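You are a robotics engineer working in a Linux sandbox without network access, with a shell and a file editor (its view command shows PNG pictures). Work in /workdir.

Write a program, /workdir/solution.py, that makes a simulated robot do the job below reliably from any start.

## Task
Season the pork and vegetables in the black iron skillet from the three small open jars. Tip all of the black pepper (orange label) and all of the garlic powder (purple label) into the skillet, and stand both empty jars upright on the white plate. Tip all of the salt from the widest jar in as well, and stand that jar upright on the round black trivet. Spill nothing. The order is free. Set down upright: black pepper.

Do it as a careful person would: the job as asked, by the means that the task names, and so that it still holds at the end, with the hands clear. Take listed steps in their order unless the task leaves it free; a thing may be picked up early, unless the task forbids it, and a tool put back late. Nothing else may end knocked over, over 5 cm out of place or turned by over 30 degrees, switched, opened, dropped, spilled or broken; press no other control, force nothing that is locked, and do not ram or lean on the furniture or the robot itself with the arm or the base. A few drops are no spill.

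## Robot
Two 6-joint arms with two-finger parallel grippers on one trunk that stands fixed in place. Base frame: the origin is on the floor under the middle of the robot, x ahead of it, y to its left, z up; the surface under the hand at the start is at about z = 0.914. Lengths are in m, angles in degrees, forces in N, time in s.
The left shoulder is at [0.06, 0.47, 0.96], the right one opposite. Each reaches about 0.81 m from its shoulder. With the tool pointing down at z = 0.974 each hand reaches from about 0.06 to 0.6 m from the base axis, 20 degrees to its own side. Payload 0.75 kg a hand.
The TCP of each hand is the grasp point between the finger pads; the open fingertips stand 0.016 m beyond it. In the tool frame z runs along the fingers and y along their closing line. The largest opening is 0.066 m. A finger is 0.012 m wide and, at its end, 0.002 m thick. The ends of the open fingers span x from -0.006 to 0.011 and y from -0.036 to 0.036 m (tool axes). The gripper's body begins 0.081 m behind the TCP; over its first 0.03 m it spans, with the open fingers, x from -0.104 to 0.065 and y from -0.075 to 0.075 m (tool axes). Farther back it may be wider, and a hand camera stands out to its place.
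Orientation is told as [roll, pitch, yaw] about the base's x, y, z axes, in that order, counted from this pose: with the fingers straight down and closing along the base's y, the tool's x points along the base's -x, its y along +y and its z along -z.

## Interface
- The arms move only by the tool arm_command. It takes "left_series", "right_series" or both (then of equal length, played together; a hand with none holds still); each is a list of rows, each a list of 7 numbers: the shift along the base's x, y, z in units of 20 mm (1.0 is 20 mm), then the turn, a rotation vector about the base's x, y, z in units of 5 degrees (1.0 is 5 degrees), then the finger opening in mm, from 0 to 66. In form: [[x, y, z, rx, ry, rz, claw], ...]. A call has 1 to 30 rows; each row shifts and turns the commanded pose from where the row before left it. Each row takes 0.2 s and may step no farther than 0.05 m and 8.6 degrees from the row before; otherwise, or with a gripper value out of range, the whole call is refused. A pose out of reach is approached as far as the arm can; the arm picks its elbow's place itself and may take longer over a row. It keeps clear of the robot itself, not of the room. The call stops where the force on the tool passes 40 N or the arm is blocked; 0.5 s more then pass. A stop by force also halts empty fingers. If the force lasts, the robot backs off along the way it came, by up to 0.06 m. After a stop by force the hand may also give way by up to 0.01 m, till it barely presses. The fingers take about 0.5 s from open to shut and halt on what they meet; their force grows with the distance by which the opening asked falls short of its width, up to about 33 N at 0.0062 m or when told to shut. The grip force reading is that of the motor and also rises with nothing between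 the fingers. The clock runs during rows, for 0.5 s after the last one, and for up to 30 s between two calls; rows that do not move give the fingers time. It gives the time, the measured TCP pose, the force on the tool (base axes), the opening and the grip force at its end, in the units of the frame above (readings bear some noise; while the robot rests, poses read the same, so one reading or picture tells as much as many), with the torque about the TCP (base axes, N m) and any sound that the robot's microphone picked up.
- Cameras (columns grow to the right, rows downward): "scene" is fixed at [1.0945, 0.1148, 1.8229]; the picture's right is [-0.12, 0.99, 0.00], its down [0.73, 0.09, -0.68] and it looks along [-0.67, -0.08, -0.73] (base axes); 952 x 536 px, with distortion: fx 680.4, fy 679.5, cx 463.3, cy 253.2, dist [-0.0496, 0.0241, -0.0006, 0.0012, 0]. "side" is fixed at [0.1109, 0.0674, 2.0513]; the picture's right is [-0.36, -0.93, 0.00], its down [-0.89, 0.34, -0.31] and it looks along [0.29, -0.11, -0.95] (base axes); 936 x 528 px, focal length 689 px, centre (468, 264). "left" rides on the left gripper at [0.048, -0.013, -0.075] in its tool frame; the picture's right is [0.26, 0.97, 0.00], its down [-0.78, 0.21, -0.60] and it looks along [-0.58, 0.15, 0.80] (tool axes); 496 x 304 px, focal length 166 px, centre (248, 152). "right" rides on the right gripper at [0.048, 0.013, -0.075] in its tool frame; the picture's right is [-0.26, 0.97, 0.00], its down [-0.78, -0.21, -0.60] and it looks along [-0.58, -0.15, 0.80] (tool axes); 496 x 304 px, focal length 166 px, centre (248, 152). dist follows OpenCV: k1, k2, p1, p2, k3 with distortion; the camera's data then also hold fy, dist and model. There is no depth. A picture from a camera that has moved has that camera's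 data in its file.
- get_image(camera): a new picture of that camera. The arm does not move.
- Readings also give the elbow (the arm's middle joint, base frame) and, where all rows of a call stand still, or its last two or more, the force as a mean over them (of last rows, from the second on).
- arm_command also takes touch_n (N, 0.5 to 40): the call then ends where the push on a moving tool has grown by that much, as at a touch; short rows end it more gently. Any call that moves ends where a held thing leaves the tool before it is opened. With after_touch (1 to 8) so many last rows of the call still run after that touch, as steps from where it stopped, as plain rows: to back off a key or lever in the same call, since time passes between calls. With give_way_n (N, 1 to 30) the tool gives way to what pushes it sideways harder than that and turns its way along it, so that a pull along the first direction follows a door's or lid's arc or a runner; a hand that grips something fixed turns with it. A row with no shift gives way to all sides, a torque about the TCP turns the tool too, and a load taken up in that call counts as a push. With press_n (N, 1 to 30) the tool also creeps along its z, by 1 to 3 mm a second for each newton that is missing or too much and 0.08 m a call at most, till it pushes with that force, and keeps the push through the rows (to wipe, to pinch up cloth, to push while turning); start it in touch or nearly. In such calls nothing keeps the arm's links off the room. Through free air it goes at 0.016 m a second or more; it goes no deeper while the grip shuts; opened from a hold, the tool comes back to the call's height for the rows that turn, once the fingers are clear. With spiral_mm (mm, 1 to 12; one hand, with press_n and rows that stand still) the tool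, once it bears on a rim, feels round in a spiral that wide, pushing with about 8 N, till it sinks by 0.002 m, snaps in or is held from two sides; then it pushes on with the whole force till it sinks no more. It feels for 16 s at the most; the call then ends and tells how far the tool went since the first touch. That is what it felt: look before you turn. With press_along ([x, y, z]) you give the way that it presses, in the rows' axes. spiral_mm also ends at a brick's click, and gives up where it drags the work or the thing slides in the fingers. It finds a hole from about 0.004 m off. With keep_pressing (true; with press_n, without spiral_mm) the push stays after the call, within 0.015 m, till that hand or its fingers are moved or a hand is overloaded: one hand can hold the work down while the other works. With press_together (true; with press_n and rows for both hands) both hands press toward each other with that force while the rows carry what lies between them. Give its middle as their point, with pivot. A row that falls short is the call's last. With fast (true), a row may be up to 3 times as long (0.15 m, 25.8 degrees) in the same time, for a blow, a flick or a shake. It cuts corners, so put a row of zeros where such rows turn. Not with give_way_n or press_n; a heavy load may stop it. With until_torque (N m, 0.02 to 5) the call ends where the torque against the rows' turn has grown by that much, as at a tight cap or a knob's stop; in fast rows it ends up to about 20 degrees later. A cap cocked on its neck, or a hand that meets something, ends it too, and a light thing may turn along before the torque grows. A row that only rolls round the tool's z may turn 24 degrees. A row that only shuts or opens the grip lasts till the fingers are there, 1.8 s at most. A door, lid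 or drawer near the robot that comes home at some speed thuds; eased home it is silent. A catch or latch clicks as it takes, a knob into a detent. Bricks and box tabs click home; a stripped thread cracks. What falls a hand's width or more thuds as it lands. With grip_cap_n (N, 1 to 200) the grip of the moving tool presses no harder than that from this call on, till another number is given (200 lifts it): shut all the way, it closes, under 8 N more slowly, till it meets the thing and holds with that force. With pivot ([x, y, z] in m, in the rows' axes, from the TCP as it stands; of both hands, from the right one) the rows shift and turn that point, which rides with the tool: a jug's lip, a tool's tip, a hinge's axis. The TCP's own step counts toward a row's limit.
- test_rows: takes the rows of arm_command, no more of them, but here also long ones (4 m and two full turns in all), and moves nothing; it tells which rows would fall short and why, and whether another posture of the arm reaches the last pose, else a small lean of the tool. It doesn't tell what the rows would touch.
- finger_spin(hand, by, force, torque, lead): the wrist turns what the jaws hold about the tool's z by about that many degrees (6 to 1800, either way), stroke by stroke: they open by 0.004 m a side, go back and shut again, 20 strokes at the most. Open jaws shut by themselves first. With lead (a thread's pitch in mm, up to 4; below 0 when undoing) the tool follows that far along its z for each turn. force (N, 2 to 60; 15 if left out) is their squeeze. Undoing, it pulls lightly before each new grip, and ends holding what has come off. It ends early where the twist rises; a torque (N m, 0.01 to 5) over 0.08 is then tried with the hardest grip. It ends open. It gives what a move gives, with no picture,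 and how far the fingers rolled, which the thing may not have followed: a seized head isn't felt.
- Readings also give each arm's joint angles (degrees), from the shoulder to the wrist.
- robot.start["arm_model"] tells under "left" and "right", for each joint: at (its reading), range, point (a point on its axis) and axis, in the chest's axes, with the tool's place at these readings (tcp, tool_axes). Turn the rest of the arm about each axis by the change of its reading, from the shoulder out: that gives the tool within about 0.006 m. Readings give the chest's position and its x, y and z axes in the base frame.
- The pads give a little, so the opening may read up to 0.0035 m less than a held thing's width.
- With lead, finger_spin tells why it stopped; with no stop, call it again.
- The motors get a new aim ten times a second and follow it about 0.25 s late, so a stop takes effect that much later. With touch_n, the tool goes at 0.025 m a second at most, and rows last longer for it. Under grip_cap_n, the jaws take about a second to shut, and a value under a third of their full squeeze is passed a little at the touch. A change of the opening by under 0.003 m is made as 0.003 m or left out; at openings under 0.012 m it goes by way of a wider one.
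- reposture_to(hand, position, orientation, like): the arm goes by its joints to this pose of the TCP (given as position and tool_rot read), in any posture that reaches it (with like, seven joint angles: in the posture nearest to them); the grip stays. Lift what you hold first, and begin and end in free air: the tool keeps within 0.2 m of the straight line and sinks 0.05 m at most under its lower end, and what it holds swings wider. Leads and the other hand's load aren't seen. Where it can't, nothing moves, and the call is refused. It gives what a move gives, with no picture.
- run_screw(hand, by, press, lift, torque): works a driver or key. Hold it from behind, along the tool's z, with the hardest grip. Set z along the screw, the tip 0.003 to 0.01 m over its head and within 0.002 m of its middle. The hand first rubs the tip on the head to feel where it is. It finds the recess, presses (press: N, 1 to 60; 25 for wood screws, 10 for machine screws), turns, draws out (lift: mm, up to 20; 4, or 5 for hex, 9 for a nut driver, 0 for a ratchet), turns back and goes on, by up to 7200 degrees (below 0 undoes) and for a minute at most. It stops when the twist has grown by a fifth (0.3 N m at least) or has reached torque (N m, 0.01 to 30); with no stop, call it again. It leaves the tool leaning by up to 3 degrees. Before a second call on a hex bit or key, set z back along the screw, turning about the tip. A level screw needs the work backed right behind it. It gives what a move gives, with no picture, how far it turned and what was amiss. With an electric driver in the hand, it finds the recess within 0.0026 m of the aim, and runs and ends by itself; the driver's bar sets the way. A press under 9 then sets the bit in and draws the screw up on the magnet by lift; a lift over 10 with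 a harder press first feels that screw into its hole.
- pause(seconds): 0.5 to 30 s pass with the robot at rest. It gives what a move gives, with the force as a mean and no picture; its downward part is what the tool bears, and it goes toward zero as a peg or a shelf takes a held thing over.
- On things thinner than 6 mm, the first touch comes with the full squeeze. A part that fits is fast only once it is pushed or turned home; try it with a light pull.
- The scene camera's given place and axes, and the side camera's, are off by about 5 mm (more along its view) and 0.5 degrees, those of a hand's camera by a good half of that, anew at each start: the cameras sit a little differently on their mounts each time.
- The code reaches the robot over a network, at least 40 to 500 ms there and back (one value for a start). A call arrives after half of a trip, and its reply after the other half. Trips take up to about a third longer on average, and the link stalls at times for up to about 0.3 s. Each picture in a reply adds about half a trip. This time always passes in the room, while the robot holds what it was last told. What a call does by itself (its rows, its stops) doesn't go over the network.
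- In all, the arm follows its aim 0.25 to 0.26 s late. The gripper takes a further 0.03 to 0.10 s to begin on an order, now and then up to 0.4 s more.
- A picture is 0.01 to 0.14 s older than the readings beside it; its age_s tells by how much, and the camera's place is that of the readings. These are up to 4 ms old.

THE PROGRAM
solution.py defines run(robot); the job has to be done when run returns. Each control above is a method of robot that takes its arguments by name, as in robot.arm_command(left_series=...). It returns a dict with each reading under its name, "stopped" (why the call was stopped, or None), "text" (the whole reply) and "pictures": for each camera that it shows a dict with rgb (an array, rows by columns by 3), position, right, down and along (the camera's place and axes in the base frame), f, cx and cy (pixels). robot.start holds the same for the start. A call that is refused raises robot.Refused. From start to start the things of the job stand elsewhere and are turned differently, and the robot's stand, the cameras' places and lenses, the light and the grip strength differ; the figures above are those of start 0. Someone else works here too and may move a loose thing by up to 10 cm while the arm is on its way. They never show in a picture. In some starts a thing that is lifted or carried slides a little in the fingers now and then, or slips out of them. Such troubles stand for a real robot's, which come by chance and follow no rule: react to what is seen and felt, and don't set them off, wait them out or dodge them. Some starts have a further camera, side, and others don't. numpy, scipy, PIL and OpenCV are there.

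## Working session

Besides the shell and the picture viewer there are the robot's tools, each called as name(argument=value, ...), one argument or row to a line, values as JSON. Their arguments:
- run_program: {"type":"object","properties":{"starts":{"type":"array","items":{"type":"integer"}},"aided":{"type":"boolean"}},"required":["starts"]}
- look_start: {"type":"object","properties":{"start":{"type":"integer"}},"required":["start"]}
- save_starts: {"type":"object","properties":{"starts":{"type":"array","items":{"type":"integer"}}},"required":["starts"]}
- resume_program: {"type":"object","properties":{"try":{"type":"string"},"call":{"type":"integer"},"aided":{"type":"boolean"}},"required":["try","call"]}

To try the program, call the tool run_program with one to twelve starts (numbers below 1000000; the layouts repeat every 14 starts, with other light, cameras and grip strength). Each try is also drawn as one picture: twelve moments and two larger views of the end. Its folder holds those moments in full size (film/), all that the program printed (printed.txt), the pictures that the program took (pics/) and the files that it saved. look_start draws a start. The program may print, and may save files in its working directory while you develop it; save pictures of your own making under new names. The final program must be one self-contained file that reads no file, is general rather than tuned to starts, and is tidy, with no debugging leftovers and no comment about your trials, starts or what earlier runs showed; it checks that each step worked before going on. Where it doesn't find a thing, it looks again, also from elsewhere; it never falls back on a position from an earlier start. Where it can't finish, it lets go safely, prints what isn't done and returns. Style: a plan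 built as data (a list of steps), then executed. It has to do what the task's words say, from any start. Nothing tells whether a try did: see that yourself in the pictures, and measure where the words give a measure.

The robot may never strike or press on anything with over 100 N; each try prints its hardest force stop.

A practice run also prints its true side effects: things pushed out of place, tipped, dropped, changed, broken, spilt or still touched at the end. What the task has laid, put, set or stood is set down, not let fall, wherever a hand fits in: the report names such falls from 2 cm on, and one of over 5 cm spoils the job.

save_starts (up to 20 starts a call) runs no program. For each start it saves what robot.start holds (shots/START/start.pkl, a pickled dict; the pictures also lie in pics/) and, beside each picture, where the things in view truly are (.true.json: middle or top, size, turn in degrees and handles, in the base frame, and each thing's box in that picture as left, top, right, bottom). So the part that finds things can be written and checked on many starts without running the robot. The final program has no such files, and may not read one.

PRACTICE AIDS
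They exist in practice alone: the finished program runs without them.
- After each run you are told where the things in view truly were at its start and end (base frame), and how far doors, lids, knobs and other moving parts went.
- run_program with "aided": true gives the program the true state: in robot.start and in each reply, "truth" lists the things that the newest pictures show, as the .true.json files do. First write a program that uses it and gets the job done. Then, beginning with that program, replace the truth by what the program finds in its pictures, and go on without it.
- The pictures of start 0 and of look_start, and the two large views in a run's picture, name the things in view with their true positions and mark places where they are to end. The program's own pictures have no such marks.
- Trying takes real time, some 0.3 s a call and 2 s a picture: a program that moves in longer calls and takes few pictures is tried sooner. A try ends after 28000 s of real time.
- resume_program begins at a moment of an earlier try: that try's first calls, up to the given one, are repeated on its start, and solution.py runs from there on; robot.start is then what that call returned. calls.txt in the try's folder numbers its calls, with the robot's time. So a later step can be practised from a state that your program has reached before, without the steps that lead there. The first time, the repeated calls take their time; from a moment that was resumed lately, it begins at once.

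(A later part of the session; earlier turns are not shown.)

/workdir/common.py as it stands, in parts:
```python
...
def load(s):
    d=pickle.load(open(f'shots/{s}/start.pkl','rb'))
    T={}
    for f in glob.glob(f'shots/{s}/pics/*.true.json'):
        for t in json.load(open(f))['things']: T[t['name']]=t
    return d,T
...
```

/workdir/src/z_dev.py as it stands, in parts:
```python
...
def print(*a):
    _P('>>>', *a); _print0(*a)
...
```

```bash
cd /workdir; wc -l runs/033_start301/calls.txt; tail -130 runs/033_start301/calls.txt | cut -c1-160; ls runs/033_start301/pics | tail -60; ls runs/033_start301/film
```

```text
248 runs/033_start301/calls.txt
119 212.2 s get_image
120 212.4 s get_image
121 218.6 s arm_command
122 218.7 s get_image
123 218.9 s get_image
124 219.9 s get_image
125 223.9 s arm_command
126 229.8 s arm_command
127 232.4 s pause
128 239.1 s arm_command
129 239.9 s arm_command
130 240.0 s get_image
131 240.3 s get_image
132 247.8 s arm_command
133 248.6 s arm_command
134 248.9 s get_image
135 249.2 s get_image
136 250.6 s get_image
137 255.2 s arm_command
138 255.3 s get_image
139 255.6 s get_image
140 256.8 s get_image
141 257.1 s get_image
142 257.4 s get_image
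143 258.8 s arm_command
144 259.6 s arm_command
145 260.5 s arm_command
146 261.6 s arm_command
147 262.9 s arm_command
148 264.3 s arm_command
149 265.3 s arm_command
150 266.2 s arm_command
151 267.1 s arm_command
152 267.9 s arm_command
153 268.8 s arm_command
154 269.6 s arm_command
155 270.5 s arm_command
156 271.6 s arm_command
157 272.9 s arm_command
158 273.9 s arm_command
159 275.4 s arm_command
160 277.9 s arm_command
161 278.1 s get_image
162 280.5 s arm_command
163 287.2 s arm_command
164 291.5 s arm_command
165 291.6 s get_image
166 291.9 s get_image
167 299.8 s arm_command
168 304.6 s arm_command
169 304.8 s get_image
170 305.0 s get_image
171 306.3 s get_image
172 313.2 s arm_command
173 313.4 s get_image
174 314.9 s arm_command
175 315.8 s arm_command
176 315.9 s get_image
177 318.5 s arm_command
178 318.7 s get_image
179 319.8 s arm_command
180 319.9 s get_image
181 321.4 s arm_command
182 322.3 s arm_command
183 322.4 s get_image
184 323.7 s arm_command
185 324.7 s arm_command
186 326.2 s arm_command
187 329.5 s arm_command
188 329.6 s get_image
189 329.9 s get_image
190 330.2 s get_image
191 333.9 s arm_command
192 334.0 s get_image
193 334.3 s get_image
194 334.7 s get_image
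195 338.6 s arm_command
196 343.6 s arm_command
197 346.3 s pause
198 352.9 s arm_command
199 353.8 s arm_command
200 353.9 s get_image
201 354.2 s get_image
202 355.9 s arm_command
203 356.0 s get_image
204 356.3 s get_image
205 363.2 s arm_command
206 363.5 s get_image
207 363.7 s get_image
208 364.1 s get_image
209 368.9 s arm_command
210 369.0 s get_image
211 369.3 s get_image
212 369.8 s get_image
213 370.0 s get_image
214 370.4 s get_image
215 371.7 s arm_command
216 372.6 s arm_command
217 373.4 s arm_command
218 374.3 s arm_command
219 375.1 s arm_command
220 376.0 s arm_command
221 377.0 s arm_command
222 377.9 s arm_command
223 378.9 s arm_command
224 380.0 s arm_command
225 380.9 s arm_command
226 381.7 s arm_command
227 382.6 s arm_command
228 383.6 s arm_command
229 385.4 s arm_command
230 386.5 s arm_command
231 388.3 s arm_command
232 390.8 s arm_command
233 391.0 s get_image
234 393.0 s arm_command
235 399.7 s arm_command
236 404.2 s arm_command
237 404.3 s get_image
238 404.6 s get_image
239 405.0 s get_image
240 405.3 s get_image
241 405.7 s get_image
242 405.9 s get_image
243 406.4 s get_image
244 406.7 s get_image
245 407.2 s get_image
246 407.4 s get_image
247 407.9 s get_image
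248 408.2 s get_image
212_scene.json
212_scene.png
213_side.json
213_side.png
215_scene.json
215_scene.png
216_side.json
216_side.png
217_right.json
217_right.png
224_scene.json
224_scene.png
225_side.json
225_side.png
227_scene.json
227_scene.png
228_side.json
228_side.png
230_scene.json
230_scene.png
231_side.json
231_side.png
232_right.json
232_right.png
234_scene.json
234_scene.png
235_side.json
235_side.png
236_right.json
236_right.png
237_right.json
237_right.png
238_right.json
238_right.png
258_right.json
258_right.png
262_scene.json
262_scene.png
263_side.json
263_side.png
264_scene.json
264_scene.png
265_side.json
265_side.png
266_scene.json
266_scene.png
267_side.json
267_side.png
268_scene.json
268_scene.png
269_side.json
269_side.png
270_scene.json
270_scene.png
271_side.json
271_side.png
272_scene.json
272_scene.png
273_side.json
273_side.png
00_0s.png
01_27s.png
02_56s.png
03_94s.png
04_123s.png
05_192s.png
06_249s.png
07_330s.png
08_354s.png
09_391s.png
10_406s.png
11_408s.png
```

View /workdir/runs/033_start301/film.png

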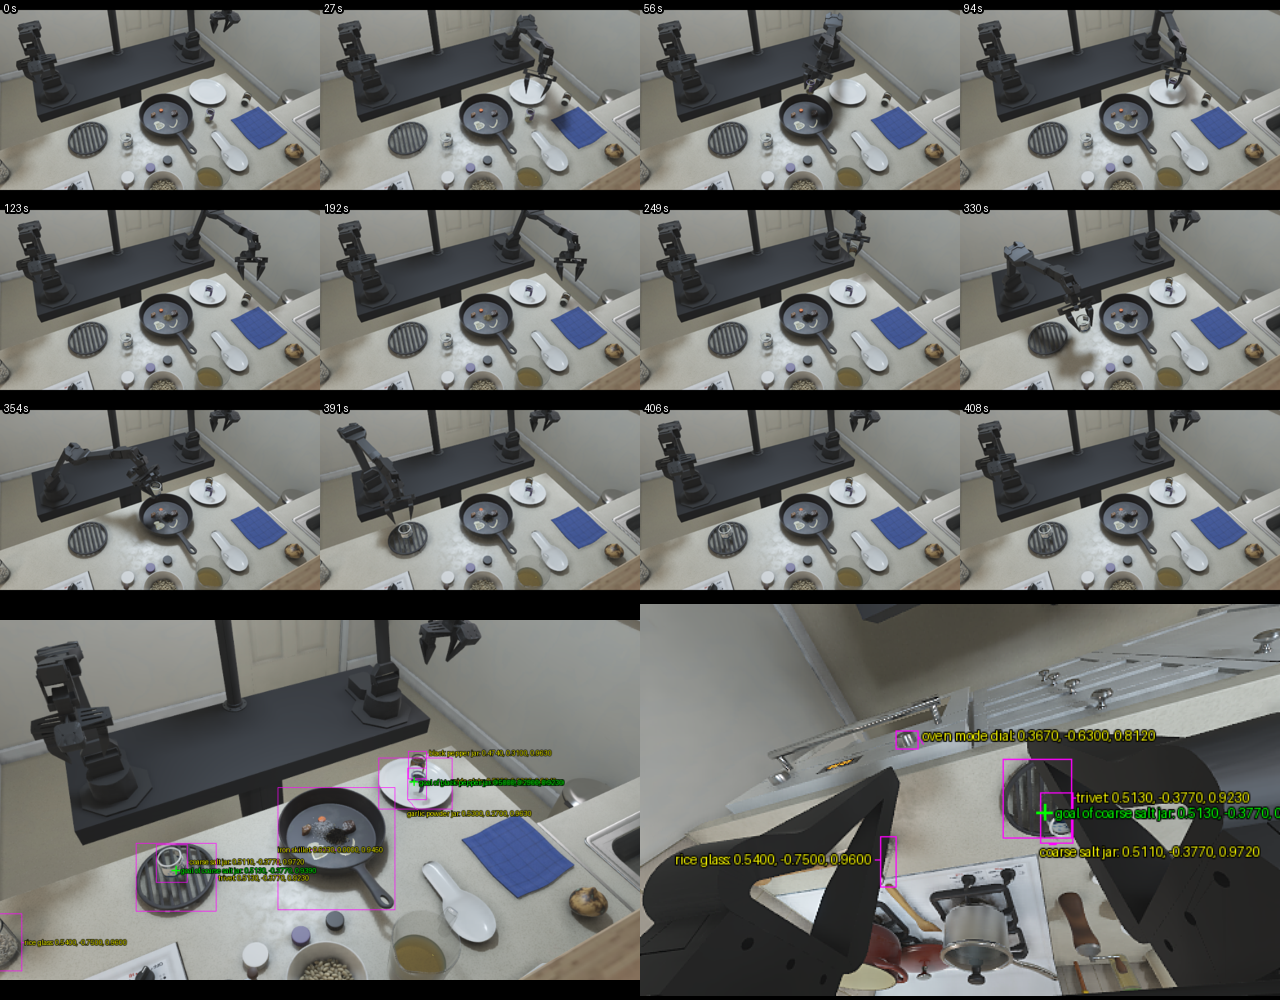

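```bash
cd /workdir; cat probe.py 2>/dev/null || cat src/probe.py; cat mk_res.py; cat build.sh; cat src/z_dev.py
```

```text
def run(robot):
    r = robot.pause(seconds=0.5)
    h = 'left'
    print([r.get(h + k) for k in ('_position', '_tool_rot', '_width', '_contact_force')])
    r = robot.get_image(camera='left')
    print([(t['name'][:6], t['centre'], t.get('tilt'), t['yaw'], t.get('foot_top_z')) for t in r.get('truth', []) if t['name'] in ('garlic powder jar', 'side plate')])
"""mk_res.py START body-file: writes src/x_res3.py, a resume harness with the start embedded."""
import sys, pickle, base64, cv2, numpy as np
from common import load
s, body = sys.argv[1], open(sys.argv[2]).read()
d, T = load(s)
d = {k: v for k, v in d.items() if k not in ('text', 'truth')}
d['pictures'] = {n: {**p, 'rgb': cv2.imencode('.jpg', np.asarray(p['rgb']), [cv2.IMWRITE_JPEG_QUALITY, 92])[1].tobytes()} for n, p in d['pictures'].items() if n in ('scene', 'side')}
def plain(x):
    if isinstance(x, dict): return {k: plain(v) for k, v in x.items()}
    if isinstance(x, np.ndarray): return x.tolist()
    if isinstance(x, (list, tuple)): return [plain(v) for v in x]
    return x
NM = {'PEPPER':'black pepper jar','GARLIC':'garlic powder jar','SALT':'coarse salt jar','SKILLET':'iron skillet','PLATE':'side plate','TRIVET':'trivet'}
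for k, n in NM.items(): print(k, T[n]['centre'], T[n]['yaw'])
open('src/x_res3.py', 'w').write('''
import base64
_S0 = _pk.loads(base64.b64decode("%s"))
for _v in _S0['pictures'].values(): _v['rgb'] = cv2.imdecode(np.frombuffer(_v['rgb'], np.uint8), 1)
def _run0(robot):
    now = robot.start
    robot.start = _S0
    job = Job(robot)
    first = [View(_S0['pictures'][n]) for n in job.cameras]
    for kind in (PLATE, SKILLET, TRIVET, GARLIC, PEPPER, SALT):
        job.enter(kind, locate(first, kind, COUNTER_Z, job.places, np.zeros(3), 0.95))
    for jar, dish in DESTINATION.items():
        job.hands[jar] = min(job.arms, key=lambda arm: apart(arm.shoulder, job.places[dish]))
    for a in job.arms: a.reading = now
    job.first_views = first
%s
    job.report()
''' % (base64.b64encode(pickle.dumps(plain(d), 3)).decode(), ''.join('    ' + l + '\n' for l in body.splitlines())))
#!/bin/sh
cd /workdir
cat src/a_head.py src/b_vision.py src/c_arm.py src/d_plan.py src/e_job.py > final.py
if [ "$1" = final ]; then cp final.py solution.py; else cat final.py src/z_dev.py > solution.py; fi
python3 -m py_compile solution.py && wc -l solution.py


# ---- development wrapper
import pickle as _pk, time as _tm, sys as _sys, traceback as _tb
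np.set_printoptions(precision=4, suppress=True, linewidth=200)
_OUT = []; _LOG = []; _TR = {}
_NM = {PEPPER:'black pepper jar',GARLIC:'garlic powder jar',SALT:'coarse salt jar',SKILLET:'iron skillet',PLATE:'side plate',TRIVET:'trivet'}
def _P(*a): _OUT.append(' '.join(str(x) for x in a))
def _tag():
    f = _sys._getframe(2); n = []
    while f:
        if f.f_code.co_name not in ('run', '_run0', 'execute', 'call', 'w', '<listcomp>', '_wg') and f.f_globals is globals(): n.append(f.f_code.co_name)
        f = f.f_back
    return '/'.join(n[::-1])
def _true(k):
    t = _TR.get(_NM[k])
    if t is None: return None
    return np.array([t['centre'][0] - (0.0625 if k is SKILLET else 0), t['centre'][1], t['foot_top_z'][0]])
class _Spy:
    def __init__(s, r):
        s._r = r; s.start = r.start; s.Refused = r.Refused; s.n = 0
        _LOG.append(('start', r.start)); s.truth(r.start)
    def truth(s, rep):
        for t in rep.get('truth', []) or []:
            o = _TR.get(t['name'])
            if o and t['name'] in _NM.values() and (np.linalg.norm(np.subtract(o['centre'], t['centre'])) > 0.0015 or abs(o.get('tilt', 0) - t.get('tilt', 0)) > 1):
                _P('      TRUE', t['name'], t['centre'], 'tilt', t.get('tilt'))
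            _TR[t['name']] = t
    def __getattr__(s, name):
        f = getattr(s._r, name)
        def w(**k):
            tag = _tag(); s.n += 1
            rep = f(**k); _LOG.append((tag, rep))
            if name == 'get_image': _P(s.n, tag, 'pic', k['camera'])
            else:
                h = 'left' if 'left_series' in k else 'right' if 'right_series' in k else None
                if h:
                    r = np.array(k[h + '_series'])
                    _P(s.n, tag, 't%.1f' % rep['t'], h[0], len(r), 'd', (r[:, :3].sum(0) * 20).round(1), 'at', np.array(rep[h + '_position']), 'F', rep[h + '_contact_force'], 'w', rep[h + '_width'], rep['stopped'] or '')
                    if 'sound' in rep['text'].lower() or 'heard' in rep['text'].lower(): _P('      SOUND', [l for l in rep['text'].split('\n') if 'sound' in l.lower() or 'heard' in l.lower()])
            s.truth(rep)
            return rep
        return w
_fit0, _loc0, _run0, _print0 = fit_rim, locate, run, print
def fit_rim(view, kind, centre, *a):
    c, s = _fit0(view, kind, centre, *a); t = _true(kind)
    _P('      fit', kind.name, 's%.2f' % s, 'shift', ((c - centre) * 1000).round(1), 'err', None if t is None else ((c - UP * kind.rim_height - t) * 1000).round(1))
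    return c, s
def locate(views, kind, *a, **k):
    f = _loc0(views, kind, *a, **k); t = _true(kind)
    if f is None or t is None or apart(f, t) > 0.015 or views[0].focal[0] < 300:
        _P('      locate', kind.name, f, 'err', None if t is None or f is None else ((f - t) * 1000).round(0))
    return f
_gs0 = speckle
def speckle(view, jar, foot, axis):
    g = _gs0(view, jar, foot, axis); _P('      grains', jar.name, '%.2f' % g); return g
_wg0 = Job.watch_grip
def _wg(s, arm):
    ok = _wg0(s, arm); t = _true(arm.jar)
    _P('      grip', 'ok', 'height %.1f' % (-arm.jar_foot @ arm.jar_axis * 1000), 'true', None if t is None else round((arm.position()[2] - t[2]) * 1000, 1), 'foot', arm.jar_foot * 1000)
    _LOG[-1][1]['line'] = (arm.jar.name, *arm.jar_line(arm.position(), arm.axes()))
    return ok
Job.watch_grip = _wg
def print(*a):
    _P('>>>', *a); _print0(*a)
def run(robot):
    t0 = _tm.process_time()
    try: _run0(_Spy(robot))
    except Exception:
        _P(_tb.format_exc()); _print0(_tb.format_exc()[-600:])
    finally:
        _P('cpu', _tm.process_time() - t0)
        open('out.txt', 'w').write('\n'.join(_OUT) + '\n')
        _pk.dump(_LOG, open('log.pkl', 'wb'))
```

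View /workdir/runs/033_start301/film/08_354s.png

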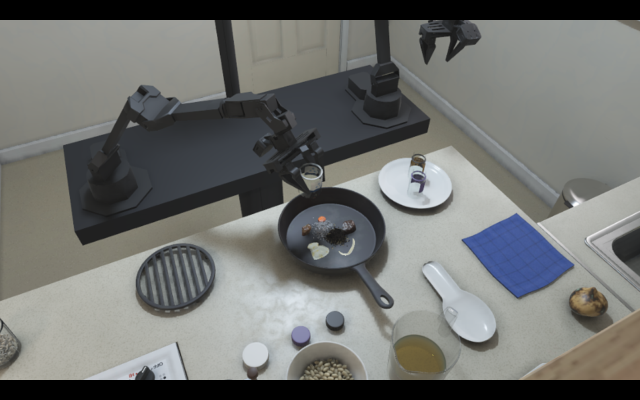

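```bash
cd /workdir; cat > solution.py <<'EOF'
def run(robot):
    h = 'right'
    r = robot.start
    print([r.get(h + k) for k in ('_position', '_tool_rot', '_width', '_contact_force', '_joint angles', '_moment')], r.get('stopped'))
    r = robot.pause(seconds=0.5)
    print([r.get(h + k) for k in ('_position', '_tool_rot', '_width', '_contact_force', '_joint angles', '_moment')])
EOF
```

```text
(no output)
```

resume_program(
  try="033_start301",
  call=199,
)

```text
start 301: the program ran to its end; ended at 355 s after 1 calls; force stops 0; side effects: salt jar is still touched; picture: runs/036_start301/film.png
truly, at the start (base frame, m): coarse salt jar middle [0.618, -0.225, 0.954], turned 152.0 degrees; iron skillet middle [0.623, 0.0, 0.945], turned 0.0 degrees; trivet middle [0.513, -0.377, 0.923], turned 176.0 degrees; garlic powder jar middle [0.662, 0.185, 0.957], turned 161.0 degrees; side plate middle [0.5, 0.29, 0.924], turned -82.0 degrees; black pepper jar middle [0.655, 0.422, 0.957], turned -147.0 degrees; oven mode dial middle [0.367, -0.63, 0.812], turned to 0.0 degrees (shut 0.0, open 270.0); rice glass middle [0.54, -0.75, 0.96], turned -90.0 degrees
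truly, at the end (base frame, m): coarse salt jar middle [0.516, -0.036, 1.096], turned 169.0 degrees; iron skillet middle [0.623, 0.0, 0.945], turned 0.0 degrees; trivet middle [0.513, -0.377, 0.923], turned 176.0 degrees; garlic powder jar middle [0.53, 0.27, 0.963], turned 177.0 degrees; side plate middle [0.5, 0.29, 0.924], turned -82.0 degrees; black pepper jar middle [0.474, 0.31, 0.963], turned -159.0 degrees; smoked pork chunk middle [0.521, -0.051, 0.928], turned -90.0 degrees; carrot slice middle [0.507, 0.001, 0.925], turned -91.0 degrees; onion piece middle [0.57, -0.054, 0.925], turned -84.0 degrees; onion piece middle [0.589, -0.046, 0.922], turned -90.0 degrees; smoked pork chunk middle [0.559, 0.047, 0.928], turned -90.0 degrees; onion sliver middle [0.611, 0.019, 0.923], turned -90.0 degrees; black pepper cap middle [0.77, -0.1, 0.922], turned -90.0 degrees; garlic powder cap middle [0.77, -0.18, 0.922], turned -90.0 degrees; coarse salt cap middle [0.77, -0.28, 0.922], turned -90.0 degrees; top drawer middle [0.628, -0.249, 0.784], slid to 0.0 (shut 0.0, open 0.475)
truly, parts that move: oven mode dial turns from 0 (shut) to 270 (open) degrees: 0 at the start, 0 to 0 on the way, 0 at the end; rear left burner knob turns from 0 (shut) to 150 (open) degrees: 0 at the start, 0 to 0 on the way, 0 at the end; top drawer slides from 0 (shut) to 475 (open) mm: 0 at the start, 0 to 0 on the way, 0 at the end; front left burner knob turns from 0 (shut) to 150 (open) degrees: 0 at the start, 0 to 0 on the way, 0 at the end; pepper mill crank turns from 0 (shut) to 360 (open) degrees: 0 at the start, 0 to 0 on the way, 0 at the end
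[[0.5236, -0.0382, 1.0854], [-1.4, 36.4, -152.9], 0.05, [-10.9, -10.0, -13.0], [46.1, 37.9, 0.0, 35.6, -10.4, 71.5, -161.3], [0.21, -0.31, 0.02]] None
[[0.5234, -0.0384, 1.086], [-1.4, 36.4, -152.9], 0.05, [5.7, 6.1, -0.6], [46.0, 37.8, 0.0, 35.5, -10.3, 71.6, -161.4], [-0.09, -0.01, -0.02]]
```

resume_program(
  try="033_start301",
  call=202,
)

```text
start 301: the program ran to its end; ended at 357 s after 1 calls; force stops 1, the hardest at 40 N; side effects: salt jar is still touched; picture: runs/037_start301/film.png
truly, at the start (base frame, m): coarse salt jar middle [0.618, -0.225, 0.954], turned 152.0 degrees; iron skillet middle [0.623, 0.0, 0.945], turned 0.0 degrees; trivet middle [0.513, -0.377, 0.923], turned 176.0 degrees; garlic powder jar middle [0.662, 0.185, 0.957], turned 161.0 degrees; side plate middle [0.5, 0.29, 0.924], turned -82.0 degrees; black pepper jar middle [0.655, 0.422, 0.957], turned -147.0 degrees; oven mode dial middle [0.367, -0.63, 0.812], turned to 0.0 degrees (shut 0.0, open 270.0); rice glass middle [0.54, -0.75, 0.96], turned -90.0 degrees
truly, at the end (base frame, m): coarse salt jar middle [0.517, -0.046, 1.089], turned 168.0 degrees; iron skillet middle [0.623, 0.0, 0.945], turned 0.0 degrees; trivet middle [0.513, -0.377, 0.923], turned 176.0 degrees; garlic powder jar middle [0.53, 0.27, 0.963], turned 177.0 degrees; side plate middle [0.5, 0.29, 0.924], turned -82.0 degrees; black pepper jar middle [0.474, 0.31, 0.963], turned -159.0 degrees; smoked pork chunk middle [0.521, -0.051, 0.928], turned -90.0 degrees; carrot slice middle [0.507, 0.001, 0.925], turned -91.0 degrees; onion piece middle [0.57, -0.054, 0.925], turned -84.0 degrees; onion piece middle [0.589, -0.046, 0.922], turned -90.0 degrees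; smoked pork chunk middle [0.559, 0.047, 0.928], turned -90.0 degrees; onion sliver middle [0.611, 0.019, 0.923], turned -90.0 degrees; black pepper cap middle [0.77, -0.1, 0.922], turned -90.0 degrees; garlic powder cap middle [0.77, -0.18, 0.922], turned -90.0 degrees; coarse salt cap middle [0.77, -0.28, 0.922], turned -90.0 degrees; top drawer middle [0.628, -0.249, 0.784], slid to 0.0 (shut 0.0, open 0.475)
truly, parts that move: oven mode dial turns from 0 (shut) to 270 (open) degrees: 0 at the start, 0 to 0 on the way, 0 at the end; top drawer slides from 0 (shut) to 475 (open) mm: 0 at the start, 0 to 0 on the way, 0 at the end
[[0.5237, -0.0488, 1.079], [-0.4, 35.2, -153.8], 0.05, [-21.5, -21.9, -14.0], [45.6, 36.3, 0.0, 39.1, -11.3, 71.1, -160.3], [0.19, -0.31, 0.01]] stopped in row 4 (right hand): the force on the tool passed its limit at 40 N (the readings are from after the stop); the commanded pose is now the measured one
[[0.5236, -0.0486, 1.0791], [-0.5, 35.2, -153.8], 0.05, [-16.6, -17.4, -10.5], [45.6, 36.4, 0.0, 39.0, -11.3, 71.1, -160.3], [0.15, -0.21, 0.02]]
```

```bash
cd /workdir; ./build.sh final; cat src/b_vision.py
```

```text
1294 solution.py

# ---------------------------------------------------------------- vision

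def ramp(value, low, high):
    return np.clip((value - low) / (high - low), 0.0, 1.0)


def ridge(inside, on, outside):
    """Near one where a line is brighter than both of its sides."""
    rise = 0.75 * np.minimum(on - inside, on - outside) + 0.125 * (2 * on - inside - outside)
    return np.clip(np.tanh(rise), -0.3, 1.0)


class View:
    """A picture with its camera. Colours are logarithms, relative to the counter's."""

    def __init__(self, picture):
        self.position = np.array(picture["position"], float)
        self.axes = np.array([picture["right"], picture["down"], picture["along"]], float)
        self.focal = np.array([picture["f"], picture.get("fy", picture["f"])], float)
        self.middle = np.array([picture["cx"], picture["cy"]], float) - 0.5
        self.dist = picture.get("dist")
        self.rgb = np.asarray(picture["rgb"], np.float32)
        self.free = np.ones(self.rgb.shape[:2], np.float32)
        self.logs = np.log((self.rgb + 15) / (self.counter_colour() + 15)).astype(np.float32)
        self.light = self.logs.mean(axis=2)
        red, green, blue = np.moveaxis(cv2.GaussianBlur(self.logs, (0, 0), 0.7), 2, 0)
        self.warm = red - blue
        self.purple = np.minimum(red, blue) - green

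    def counter_colour(self):
        points = Grid((0.35, -0.45), (0.8, 0.45), 0.008).points(COUNTER_Z)
        seen = self.sample(self.free, points) > 0.99
        colours = self.sample(self.rgb, points)[seen]
        if len(colours) < 100:
            colours = self.rgb.reshape(-1, 3)
        light = colours.sum(axis=1)
        return np.median(colours[light >= 0.6 * np.percentile(light, 80)], axis=0)

    def project(self, points):
        local = (np.asarray(points, float) - self.position) @ self.axes.T
        depth = np.maximum(local[..., 2], 1e-3)
        x, y = np.clip(local[..., 0] / depth, -9, 9), np.clip(local[..., 1] / depth, -9, 9)
        if self.dist is not None:
            k1, k2, p1, p2, k3 = self.dist
            r2 = x * x + y * y
            gain = 1 + r2 * (k1 + r2 * (k2 + r2 * k3))
            x, y = (x * gain + 2 * p1 * x * y + p2 * (r2 + 2 * x * x),
                    y * gain + p1 * (r2 + 2 * y * y) + 2 * p2 * x * y)
        return np.stack([x, y], axis=-1) * self.focal + self.middle

    def rays(self, pixels):
        flat = (pixels - self.middle) / self.focal
        if self.dist is not None:
            r2 = (flat ** 2).sum(axis=-1, keepdims=True)
            flat = flat / (1 + r2 * (self.dist[0] + r2 * self.dist[1]))
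        return flat @ self.axes[:2] + self.axes[2]

    def sample(self, image, points):
        """The image's values at a table of points in the room; zero outside the picture."""
        pixels = np.clip(self.project(points), -9, 9999).astype(np.float32)
        return cv2.remap(image, pixels[..., 0], pixels[..., 1], cv2.INTER_LINEAR)

    def hide(self, solids):
        """Marks the convex solids, each given by its corners, as blocking the view."""
        for corners in solids:
            corners = corners[(corners - self.position) @ self.axes[2] > 0.01]
            if len(corners) > 2:
                hull = cv2.convexHull(self.project(corners).astype(np.int32))
                cv2.fillConvexPoly(self.free, hull, 0.0)

    def rim_image(self, kind):
        """An image in which the thing's rim is bright; one is a clear contrast."""
        if kind is PEPPER:
            return -self.logs.max(axis=2) / 0.3
        if kind is GARLIC:
            return (self.purple - self.warm) / 0.1
        if kind in (SALT, PLATE):
            return (self.light - 0.6 * self.warm) / 0.12
        return (-self.light - 2 * self.warm) / 0.4

    def tint_image(self, kind):
        """How well each pixel's colour fits the thing, from 0 to 1."""
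        if kind is PEPPER:
            return ramp(self.warm, 0.15, 0.4)
        if kind is GARLIC:
            return ramp(self.purple, 0.03, 0.12) * ramp(-self.warm, 0.05, 0.2)
        if kind is SALT:
            return (ramp(-self.warm, 0.03, 0.12) * ramp(self.light, -1.2, -0.8)
                    * ramp(-self.purple, -0.1, -0.04))
        if kind is PLATE:
            return ramp(self.light - 1.5 * np.maximum(self.warm, -0.15), -0.1, 0.1)
        return ramp(-self.light - 2 * self.warm, 0.25, 0.55) * ramp(self.warm, -0.55, -0.4)


class Grid:
    """Evenly spaced places in a rectangle of the counter."""

    def __init__(self, low, high, step):
        self.step = step
        self.x, self.y = np.meshgrid(np.arange(low[0], high[0], step),
                                     np.arange(low[1], high[1], step), indexing="ij")

    @classmethod
    def around(cls, point, reach, step):
        middle = np.clip(point[:2], *WORK_AREA)
        return cls(np.clip(middle - reach, *WORK_AREA), np.clip(middle + reach, *WORK_AREA), step)

    def points(self, z):
        return np.stack([self.x, self.y, np.full_like(self.x, z)], axis=-1)

    def shifted(self, layer, offset):
        """At each place, the layer's value at that offset from it."""
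        move = np.float32([[1, 0, -offset[1] / self.step], [0, 1, -offset[0] / self.step]])
        return cv2.warpAffine(layer, move, layer.shape[::-1])

    def mean_within(self, layer, radius, inner=-1.0):
        span = np.arange(-int(radius / self.step), int(radius / self.step) + 1) * self.step
        distance = np.hypot(span[:, None], span[None, :])
        kernel = ((distance <= radius) & (distance > inner)).astype(np.float32)
        return cv2.filter2D(layer, -1, kernel / kernel.sum(), borderType=cv2.BORDER_CONSTANT)

    def distance_to(self, point):
        return np.hypot(self.x - point[0], self.y - point[1])

    def widened(self, score, slack):
        """At each place, the best score within the slack of it."""
        size = 2 * int(slack / self.step) + 1
        return cv2.dilate(score, cv2.getStructuringElement(cv2.MORPH_ELLIPSE, (size, size)))

    def best(self, score):
        index = np.unravel_index(np.argmax(score), score.shape)
        return np.array([self.x[index], self.y[index]]), float(score[index])


def detail(logs, blur):
    """Brightness and two hues of a picture of colour logarithms, less their local mean."""
    red, green, blue = np.moveaxis(logs, 2, 0)
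    channels = np.stack([(red + green + blue) / 3, 1.5 * (red - blue),
                         3.0 * ((red + blue) / 2 - green)], axis=2).astype(np.float32)
    return cv2.GaussianBlur(channels, (0, 0), 0.7) - cv2.GaussianBlur(channels, (0, 0), blur)


def draw_jar(view, jar, foot, stance, on_dish, corner, size):
    """How the jar would look in a window of the picture, for several turns of its label.

    A jar on the counter is drawn with grains, one on its dish is drawn empty.
    """
    columns, rows = np.meshgrid(np.arange(2 * size[0]), np.arange(2 * size[1]))
    rays = view.rays(np.stack([columns, rows], axis=-1) / 2 - 0.25 + corner) @ stance
    eye = (view.position - foot) @ stance
    climb = np.copysign(np.maximum(np.abs(rays[..., 2]), 1e-3), rays[..., 2])
    drift = rays[..., :2] / climb[..., None]                    # sideways per unit of height
    base = eye[:2] - drift * eye[2]
    slope = np.maximum((drift ** 2).sum(axis=-1), 1e-9)
    nearest = -(base * drift).sum(axis=-1) / slope              # height of the closest approach

    def offset(height):
        return base + drift * height[..., None]

    def distance(low, high, sag=0.0):
        """How close each ray comes to that stretch of the axis, or of a line beneath a lying one."""
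        height = np.clip(nearest + sag * drift[..., 0] / slope, low, high)
        return np.linalg.norm(offset(height) - (sag, 0), axis=-1)

    low, high = jar.rim_height - 0.0012, jar.rim_height + 0.0012
    widest = np.maximum(distance(low, low), distance(high, high))
    ring = (distance(low, high) < jar.rim_radius + 0.0014) & (widest > jar.rim_radius - 0.0014)
    grains = (distance(0.004, 0.018) < jar.radius - 0.0035) & (not on_dish)
    dish = (distance(0, 0) < DESTINATION[jar].radius) & on_dish
    chord = np.sqrt(np.maximum(jar.radius ** 2 - distance(-9, 9) ** 2, 0) / slope)
    ring_colour, outside, inside, hem, grain_colour = np.float32(jar.colours) / 100
    if stance[2, 2] < 0.5:          # the light from above then falls on the label, not on the ring
        ring_colour, outside, hem = 0.7 * ring_colour, 1.25 * outside, 1.25 * hem
        grains = distance(0.004, 0.06, sag=0.007) < jar.radius - 0.005
    drawings = []
    for facing in spokes(8):
        picture = np.ones(chord.shape + (3,), np.float32)
        picture[dish] = np.float32(DESTINATION[jar].colours) / 100
        for height, colour, in_front in ((nearest + np.sign(climb) * chord, inside, False),
                                         (nearest - np.sign(climb) * chord, outside, True)):
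            label = ((chord > 0) & (height > LABEL_HEIGHTS[0]) & (height < LABEL_HEIGHTS[2])
                     & (offset(height) @ facing[:2] > jar.radius * np.cos(np.radians(LABEL_ARC / 2))))
            if not in_front:
                picture[grains] = grain_colour
            picture[label] = colour
            picture[label & (height < LABEL_HEIGHTS[1])] = np.minimum(hem, colour)
        picture[ring] = ring_colour
        drawings.append(np.log(cv2.resize(picture, tuple(size), interpolation=cv2.INTER_AREA)))
    return drawings


def drawing_match(view, jar, grid, middle_z, stance=UPRIGHT, on_dish=False):
    """At each place, how well a drawing of the jar with its middle there matches the picture."""
    score = np.zeros(grid.x.shape, np.float32)
    points = grid.points(middle_z)
    tile = max(int(0.17 * (view.position[2] - middle_z) / grid.step), 2)
    blur = 0.012 * view.focal[0] / np.linalg.norm(view.position - points.mean(axis=(0, 1)))
    picture = detail(view.logs, blur) * view.free[..., None]
    outline = np.concatenate([spokes(12) * (jar.radius + 0.003) + UP * z
                              for z in (0.0, jar.rim_height)]) @ stance.T
    for i in range(0, score.shape[0], tile):
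        for j in range(0, score.shape[1], tile):
            part = points[i:i + tile, j:j + tile]
            if view.sample(view.free, part).max() < 1:
                continue
            middle = part.mean(axis=(0, 1))
            foot = middle - stance[:, 2] * jar.height / 2
            pixels = view.project(foot + outline)
            corner = np.floor(pixels.min(axis=0))
            size = (pixels.max(axis=0) - corner + 2).astype(int)
            corners = view.project(part) - view.project(middle) + corner
            first = np.floor(corners.min(axis=(0, 1))).astype(int)
            extent = np.ceil(corners.max(axis=(0, 1))).astype(int) - first + size + 1
            if extent.max() > 300:
                continue
            window = cv2.warpAffine(picture, np.float32([[1, 0, -first[0]], [0, 1, -first[1]]]),
                                    tuple(extent))
            mask = np.zeros(size[::-1], np.float32)
            cv2.fillConvexPoly(mask, cv2.convexHull(np.int32(np.round(pixels - corner))), 1.0)
            energy = cv2.matchTemplate((window ** 2).sum(axis=2), mask, cv2.TM_CCORR)
            match = 0.0
            for drawing in draw_jar(view, jar, foot, stance, on_dish, corner, size):
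                pad = int(2 * blur) + 1
                drawing = np.pad(drawing, ((pad, pad), (pad, pad), (0, 0)))
                pattern = detail(drawing, blur)[pad:-pad, pad:-pad] * mask[..., None]
                own = (pattern ** 2).sum()
                match = np.maximum(match, cv2.matchTemplate(window, pattern, cv2.TM_CCORR)
                                   / np.sqrt(own * (np.maximum(energy, 0) + 0.1 * own)))
            at = (corners - first).astype(np.float32)
            score[i:i + tile, j:j + tile] = cv2.remap(match, at[..., 0], at[..., 1], cv2.INTER_LINEAR)
    return score


def jar_score(view, jar, grid, foot_z):
    """At each place, the evidence for that jar standing there: drawing, ring and colour."""
    layer = view.sample(view.rim_image(jar), grid.points(foot_z + jar.rim_height))
    ring = np.mean([ridge(*(grid.shifted(layer, spoke * (jar.rim_radius + step))
                            for step in (-0.0045, 0.0, 0.0045))) for spoke in spokes(24)], axis=0)
    cues = [ramp(cv2.dilate(ring, np.ones((3, 3))), 0.0, 0.5)]
    if foot_z <= COUNTER_Z:                 # on a dish, the dish's colour shines through the glass
        tint = view.sample(view.tint_image(jar), grid.points(foot_z + jar.height / 2))
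        excess = grid.mean_within(tint, jar.radius) - grid.mean_within(tint, 0.06, inner=0.045)
        cues.append(ramp(excess, 0.0, 0.1))
    weight = 0.75 if jar is SALT else 0.15  # the pale salt jar needs every cue
    support = np.prod([1 - weight * (1 - cue) for cue in cues], axis=0)
    return support * drawing_match(view, jar, grid, foot_z + jar.height / 2, on_dish=foot_z > COUNTER_Z)


def dish_score(view, dish, grid, foot_z):
    """At each place, the evidence for that dish lying there: its outline and its colour."""
    points = grid.points(foot_z + dish.rim_height)
    layer, free = view.sample(view.rim_image(dish), points), view.sample(view.free, points)
    edge, count, directions = 0.0, 0.0, spokes(48)
    for spoke in directions:
        inner, outer = spoke * (dish.rim_radius - 0.005), spoke * (dish.rim_radius + 0.005)
        seen = (grid.shifted(free, inner) > 0.99) & (grid.shifted(free, outer) > 0.99)
        edge = edge + np.tanh(grid.shifted(layer, inner) - grid.shifted(layer, outer)) * seen
        count = count + seen
    edge = edge / np.maximum(count, 0.4 * len(directions))
    share = (grid.mean_within(view.sample(view.tint_image(dish), points) * free, dish.radius)
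             / np.maximum(grid.mean_within(free, dish.radius), 0.2))
    return (np.maximum(edge, 0.0) * ramp(share, 0.3, 0.7)).astype(np.float32)


def least_evidence(kind):
    return 0.2 if kind is SALT else 0.3 if kind in JARS else 0.4


def room_for(kind, grid, taken):
    """The places at which the other things leave room for this one. Jars may stand on dishes."""
    allowed = grid.x > WORK_AREA[0][0] + kind.radius
    for other, foot in taken.items():
        pair = {kind, other}
        if other is not kind and not (pair & set(JARS) and pair & {PLATE, TRIVET}):
            allowed &= grid.distance_to(foot) > 0.75 * (kind.radius + other.radius)
    return allowed


def share_in_view(view, kind, grid, foot_z):
    """At each place, how much of the thing the view would show."""
    heights = (0.02, kind.rim_height) if kind in JARS else (kind.rim_height,)
    free = np.mean([view.sample(view.free, grid.points(foot_z + height)) for height in heights], axis=0)
    return grid.mean_within(free, kind.radius)


def locate(views, kind, foot_z, taken, near, reach=0.14, strictness=1.0, enough=0.8):
    """The foot of the thing by the views' joint evidence, or None if they don't show it.

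    It is sought within reach of a place, but not where the taken places leave no room
    for it. A view counts in full where it shows enough of the thing.
    """
    step, margin = (0.002, 0.03) if kind in JARS else (0.004, kind.radius + 0.01)
    grid = Grid.around(near, reach + margin, step)
    allowed = room_for(kind, grid, taken)
    scores = [(jar_score if kind in JARS else dish_score)(view, kind, grid, foot_z) * allowed
              for view in views]
    sights = [ramp(share_in_view(view, kind, grid, foot_z), enough / 4, enough) for view in views]
    joint = (sum(sight * grid.widened(score, 0.012) for sight, score in zip(sights, scores))
             / np.maximum(sum(sights), 1))
    rough, evidence = grid.best(joint * (grid.distance_to(near) < reach))
    if evidence <= strictness * least_evidence(kind):
        return None
    close = grid.distance_to(rough) < 0.028
    peaks = [grid.best(sight * score * close) for sight, score in zip(sights, scores)]
    weights = [max(peak - least_evidence(kind) / 2, 1e-3) ** 2 for _, peak in peaks]
    return at_height(np.average([spot for spot, _ in peaks], axis=0, weights=weights), foot_z)


def locate_fallen(views, earlier_views, jar, taken, near):
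    """The foot and the stance of the jar if it is seen lying, not standing, near that place.

    It can only lie where the pictures differ from the earlier ones.
    """
    grid = Grid.around(near, 0.15, 0.002)
    points = grid.points(COUNTER_Z + jar.radius)
    changes = [view.sample(np.abs(view.logs - earlier.logs).max(axis=2), points)
               for view, earlier in zip(views, earlier_views)]
    novelty = ramp(grid.mean_within(np.max(changes, axis=0), jar.radius), 0.1, 0.25)
    room = room_for(jar, grid, taken)

    def fit(stance, weight, height, floor=0.0):
        matches = [drawing_match(view, jar, grid, COUNTER_Z + floor + height, stance, floor > 0)
                   for view in views]
        score = np.mean([grid.widened(match, 0.006) for match in matches], axis=0)
        return (*grid.best(cv2.GaussianBlur(score, (0, 0), 1.5) * weight), stance)

    fits = [fit(lying(azimuth), room * novelty, jar.radius) for azimuth in range(0, 360, 10)]
    middle, evidence, stance = max(fits, key=lambda found: found[1])
    standing = max(fit(UPRIGHT, room, jar.height / 2, floor)[1]
                   for floor in (0.0, DESTINATION[jar].floor))
    if evidence < max(0.3, 0.82 * standing):
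        return None
    return at_height(middle, COUNTER_Z + jar.radius) - stance[:, 2] * jar.height / 2, stance


def fit_rim(view, kind, centre, reach, axes=UPRIGHT):
    """Finds the middle of the thing's rim in space, its distance told by its size.

    The rim lies in the plane of the first two axes; the reach tells how far the search
    goes from the given centre along each of the three. Gives the middle and a score.
    """
    image, circle = view.rim_image(kind), spokes(48) @ axes.T
    steps = (-0.003, -0.0008, 0.0008, 0.003) if kind in JARS else (-0.003, -0.001, 0.001, 0.003)
    for counts in (np.divide(reach, (0.0012, 0.0012, 0.004)).astype(int), (4, 4, 3), (4, 4, 3)):
        spans = [np.linspace(-far, far, 2 * count + 1) for far, count in zip(reach, counts)]
        shifts = np.stack(np.meshgrid(*spans), axis=-1).reshape(-1, 3)
        sight = centre - view.position
        centres = (centre + shifts[:, :2] @ axes[:, :2].T
                   + shifts[:, 2:] * sight / (sight @ axes[:, 2]))
        rings = [centres[:, None] + circle * (kind.rim_radius + step) for step in steps]
        seen = view.sample(view.free, rings[-1]) > 0.99
        inside, inner, outer, outside = (view.sample(image, ring) / 2 for ring in rings)
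        if kind in JARS:
            contrast = (ridge(inside, inner, outside) + ridge(inside, outer, outside)) / 2
        else:
            contrast = np.tanh((inside + inner - outer - outside) / 2)
        score = (contrast * seen).sum(axis=1) / np.maximum(seen.sum(axis=1), 0.35 * len(circle))
        centre = centres[np.argmax(score)]
        reach = 1.3 * np.divide(reach, counts)
    return centre, float(score.max())


def fit_lean(view, jar, rim, stance):
    """The axis of a jar that hangs from its rim and may have swung about the stance's second axis."""
    def leaning(angle):
        return turn(stance[:, 1] * np.radians(angle)) @ stance

    def evidence(angle):
        middle = rim - leaning(angle)[:, 2] * (jar.rim_height - jar.height / 2)
        grid = Grid(middle - 0.003, middle + 0.0035, 0.001)
        return drawing_match(view, jar, grid, middle[2], leaning(angle)).max() - 0.003 * abs(angle)

    return leaning(max(range(-32, 33, 4), key=evidence))[:, 2]


def speckle(view, jar, foot, axis):
    """How grainy the jar's floor looks through its mouth: up to 0.5, and near 0 if it is bare."""
    slopes = cv2.cornerEigenValsAndVecs(view.light, 9, 3)[..., :2]
    grainy = slopes.min(axis=2) / (slopes.sum(axis=2) + 0.002)
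    floor = foot + 0.01 * axis + spokes(16) * np.linspace(0.1, 0.5, 5)[:, None, None] * jar.radius
    return float(np.median(view.sample(grainy, floor)))
```

```bash
cd /workdir; cat t_dish2.py; ls runs/*/out.txt | wc -l; grep -l "passed its limit" runs/*/out.txt runs/*/printed.txt 2>/dev/null
```

```text
import glob,re,numpy as np
np.set_printoptions(precision=1,suppress=True,linewidth=200)
def vec(s): return np.array([float(x) for x in s.split()])
rows=[]
for d in sorted(glob.glob('runs/01[5-9]*/out.txt')+glob.glob('runs/02[0-3]*/out.txt')+glob.glob('runs/03[12]*/out.txt')):
    L=open(d).read().split('\n'); cur={}; tag=''
    for l in L:
        if l[:1].isdigit(): tag=l.split()[1]; continue
        m=re.match(r'\s+fit (.*?) s([-\d.]+) shift \[(.*?)\] err \[(.*?)\]',l)
        if not m or not tag.startswith('stand'): continue
        k,s,sh,er=m[1],float(m[2]),vec(m[3]),vec(m[4])
        if 'hover' in tag: cur={'hov':er,'hs':s,'loc':er-sh,'k':k,'d':d[5:-8]}
        elif 'watch_grip' in tag: cur['eh']=er
        elif k in('plate','trivet') and 'eh' in cur and 'k' in cur: cur['close']=er; cur['cs']=s; rows.append(cur); cur={}
print(len(rows))
for k in ('plate','trivet'):
    R=[r for r in rows if r['k']==k]; eh=np.array([r['eh'][:2] for r in R])
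    def st(n,e): e=np.linalg.norm(e,axis=1); print(k,n,len(e),'rms %.1f'%np.sqrt((e**2).mean()),'worst',np.sort(e)[-5:])
    hov=np.array([r['hov'][:2] for r in R]); cl=np.array([r['close'][:2] for r in R]); cs=np.array([r['cs'] for r in R])
    st('true',-eh); st('hover',hov-eh); st('half hover',hov/2-eh); st('close',cl-eh); st('close>.4',(cl-eh)[cs>0.4]); st('close<.4',(cl-eh)[cs<=0.4]) if (cs<=.4).any() else 0
    print(np.sort(cs)[:14]*100)
for r in rows:
    if r['cs']<0.45 or np.linalg.norm((r['hov']-r['eh'])[:2])>15: print(r['d'],r['k'],r['hs'],r['hov'],r['cs'],r['close'],r['eh'])
79
runs/005_start5/out.txt
runs/010_start142/out.txt
runs/015_start13/out.txt
runs/010_start142/printed.txt
runs/015_start13/printed.txt
runs/033_start301/printed.txt
runs/037_start301/printed.txt
```

```bash
cd /workdir; for r in 005_start5 010_start142 015_start13; do echo == $r; grep -B3 -A3 "passed its limit" runs/$r/out.txt | cut -c1-200 | head -12; done
python3 - <<'EOF'
import glob,pickle,numpy as np
rows=[]
for f in sorted(glob.glob('runs/03[12]*/log.pkl')+glob.glob('runs/02[0-3]*/log.pkl')):
    try: L=pickle.load(open(f,'rb'))
    except Exception as e: continue
    for tag,r in L:
        if 'follow' in tag and 'set_down' not in tag:
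            for h in('left','right'):
                j=r.get(h+'_joint angles'); F=r.get(h+'_contact_force')
                if j is not None: rows.append((j[3],np.linalg.norm(F),tag))
    del L
a=np.array([r[:2] for r in rows])
for lo,hi in[(0,20),(20,30),(30,35),(35,40),(40,45),(45,50),(50,60),(60,70),(70,200)]:
    m=(a[:,0]>=lo)&(a[:,0]<hi)
    if m.any(): print(lo,hi,m.sum(),np.percentile(a[m,1],[50,90,99,100]).round(1))
import collections
print(collections.Counter(r[2] for r in rows if r[0]<40).most_common(12))
EOF
```

```text
== 005_start5
lift t 22.8 err [ 3.7 -1.5 -4.3] [0.  0.4 0.1] F [-0.9, 1.9, -10.3] w 0.0369 23.1 q [18.2, 14.8, 0.0, 79.4, -23.5, 46.2, -145.7] None []
    {'name': 'black pepper jar', 'centre': [0.61, 0.351, 1.063], 'size': [0.04, 0.04, 0.086], 'yaw': -28.0, 'tilt': 2, 'foot_top_z': [1.019, 1.107]} tcp [0.6117, 0.3495, 1.0707] [0.3002, -0.4698, 1.15
over t 28.2 err [-1.7 -1.9 -4.8] [ 0.1  0.  -0.2] F [-19.3, 26.4, -9.7] w 0.0369 22.5 q [53.8, 49.1, 0.0, 26.4, -17.7, 63.0, -155.5] None []
pour35_30 t 30.4 err [ -1.6  -2.  -11.8] [ 21.7  -2.2 -16.8] F [-19.6, 28.9, -10.9] w 0.0369 23.0 q [53.8, 47.2, 0.0, 31.7, -18.4, 59.3, -149.9] stopped in row 3 (left hand): the force on the tool pas
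    {'name': 'black pepper jar', 'centre': [0.509, -0.049, 1.03], 'size': [0.04, 0.04, 0.086], 'yaw': -62.0, 'tilt': 5, 'foot_top_z': [0.985, 1.076]} tcp [0.5089, -0.052, 1.0382] [0.3002, -0.4698, 1.1
pour25_60 t 33.7 err [  0.5  -2.3 -33.3] [ 41.5 -12.1 -13.6] F [-20.6, 28.0, -8.1] w 0.0369 23.3 q [52.9, 45.7, 0.0, 38.5, -16.1, 53.4, -144.8] stopped in row 4 (left hand): the force on the tool pass
    {'name': 'black pepper jar', 'centre': [0.511, -0.05, 1.009], 'size': [0.04, 0.04, 0.086], 'yaw': -60.0, 'tilt': 11, 'foot_top_z': [0.962, 1.056]} tcp [0.511, -0.0523, 1.0167] [0.3002, -0.4698, 1.
pour15_80 t 39.9 err [  2.6  -3.5 -27.5] [ 5.   0.6 -0.6] F [14.9, -21.2, -3.0] w 0.0369 23.2 q [49.3, 33.9, 0.0, 73.0, -11.6, 2.3, -91.2] None []
    {'name': 'black pepper jar', 'centre': [0.513, -0.057, 1.019], 'size': [0.04, 0.04, 0.086], 'yaw': -17.0, 'tilt': 69, 'foot_top_z': [0.979, 1.06]} tcp [0.5131, -0.0535, 1.0225] [0.3002, -0.4698, 1
== 010_start142
      locate garlic powder jar [ 0.768 -0.168  0.914] err [ 146. -491.    7.]
      fit garlic powder jar s0.00 shift [ 105.2 -127.1  -23.5] err [ 251.2 -618.1  -16.5]
63 take/move/follow t213.2 l 30 d [-99.6 105.8 -75. ] at [0.2817 0.3034 0.8718] F [6.5, -10.2, -3.0] w 0.066 
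64 take/move/follow t216.1 l 17 d [ 202.8 -204.2   58.4] at [0.3677 0.215  0.9016] F [-5.5, 0.9, 5.1] w 0.066 stopped in row 10 (left hand): the force on the tool passed its limit at 54 N (the reading
>>> take, garlic powder jar: the left arm was stopped: stopped in row 10 (left hand): the force on the tool passed its limit at 54 N (the readings are from after the stop); the commanded pose is now t
65 recover/rise/move/follow t221.0 l 20 d [-32.4  16.8 178.7] at [0.337  0.2307 1.0707] F [1.3, -0.1, -10.0] w 0.066 
66 take/need/update_map/fixed_views pic scene
67 take/need/update_map/fixed_views pic side
--
      locate garlic powder jar [ 0.768 -0.166  0.914] err [ 146. -489.    7.]
      fit garlic powder jar s0.00 shift [ 122.8 -145.3  -23.5] err [ 268.8 -634.3  -16.5]
74 take/move/follow t249.8 l 30 d [-109.1  108.4  -63.3] at [0.278  0.3036 0.8877] F [7.3, -9.8, 0.7] w 0.066 
== 015_start13
144 put_back/set_down/move/follow t419.7 r 4 d [  2.2  -2.  -25.6] at [ 0.5242 -0.2513  0.9748] F [0.9, -0.2, 26.1] w 0.0468 
      TRUE coarse salt jar [0.519, -0.256, 0.955] tilt 6
145 put_back/set_down/move/follow t420.9 r 3 d [ -2.2  -5.8 -25.3] at [ 0.5247 -0.2511  0.9736] F [-8.2, -2.6, 38.1] w 0.0468 
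146 put_back/set_down/move/follow t421.9 r 3 d [ -2.9  -4.9 -23.6] at [ 0.5243 -0.2509  0.9749] F [-3.3, 1.3, -1.2] w 0.0472 stopped in row 2 (right hand): the force on the tool passed its limit at 40
>>> put_back, salt jar: the right arm was stopped: stopped in row 2 (right hand): the force on the tool passed its limit at 40 N (the readings are from after the stop); the commanded pose is now the m
147 recover/rise/move/follow t424.5 r 10 d [ -0.9  -0.4 107.8] at [ 0.5273 -0.2503  1.0623] F [1.3, 1.4, -9.5] w 0.0472 
      TRUE coarse salt jar [0.523, -0.257, 1.042] tilt 6
148 put_back/update_map/fixed_views pic scene
--
      TRUE coarse salt jar [0.515, -0.262, 0.956] tilt 8
152 put_back/set_down/move/follow t429.9 r 4 d [  1.3   0.4 -25.4] at [ 0.5256 -0.2511  0.9752] F [3.0, 0.0, 24.6] w 0.0468 
      TRUE coarse salt jar [0.519, -0.257, 0.957] tilt 13
30 35 1 [29.7 29.7 29.7 29.7]
35 40 29 [ 9.6 16.4 17.2 17.4]
40 45 79 [ 2.5 12.7 28.  30. ]
45 50 58 [24.3 27.9 30.2 31.7]
50 60 81 [21.6 29.  33.6 35.2]
60 70 84 [19.4 24.  26.4 26.9]
70 200 950 [ 1.6 14.8 21.1 27.9]
[('tip/move/follow', 28), ('retrieve/park/follow', 2)]
```

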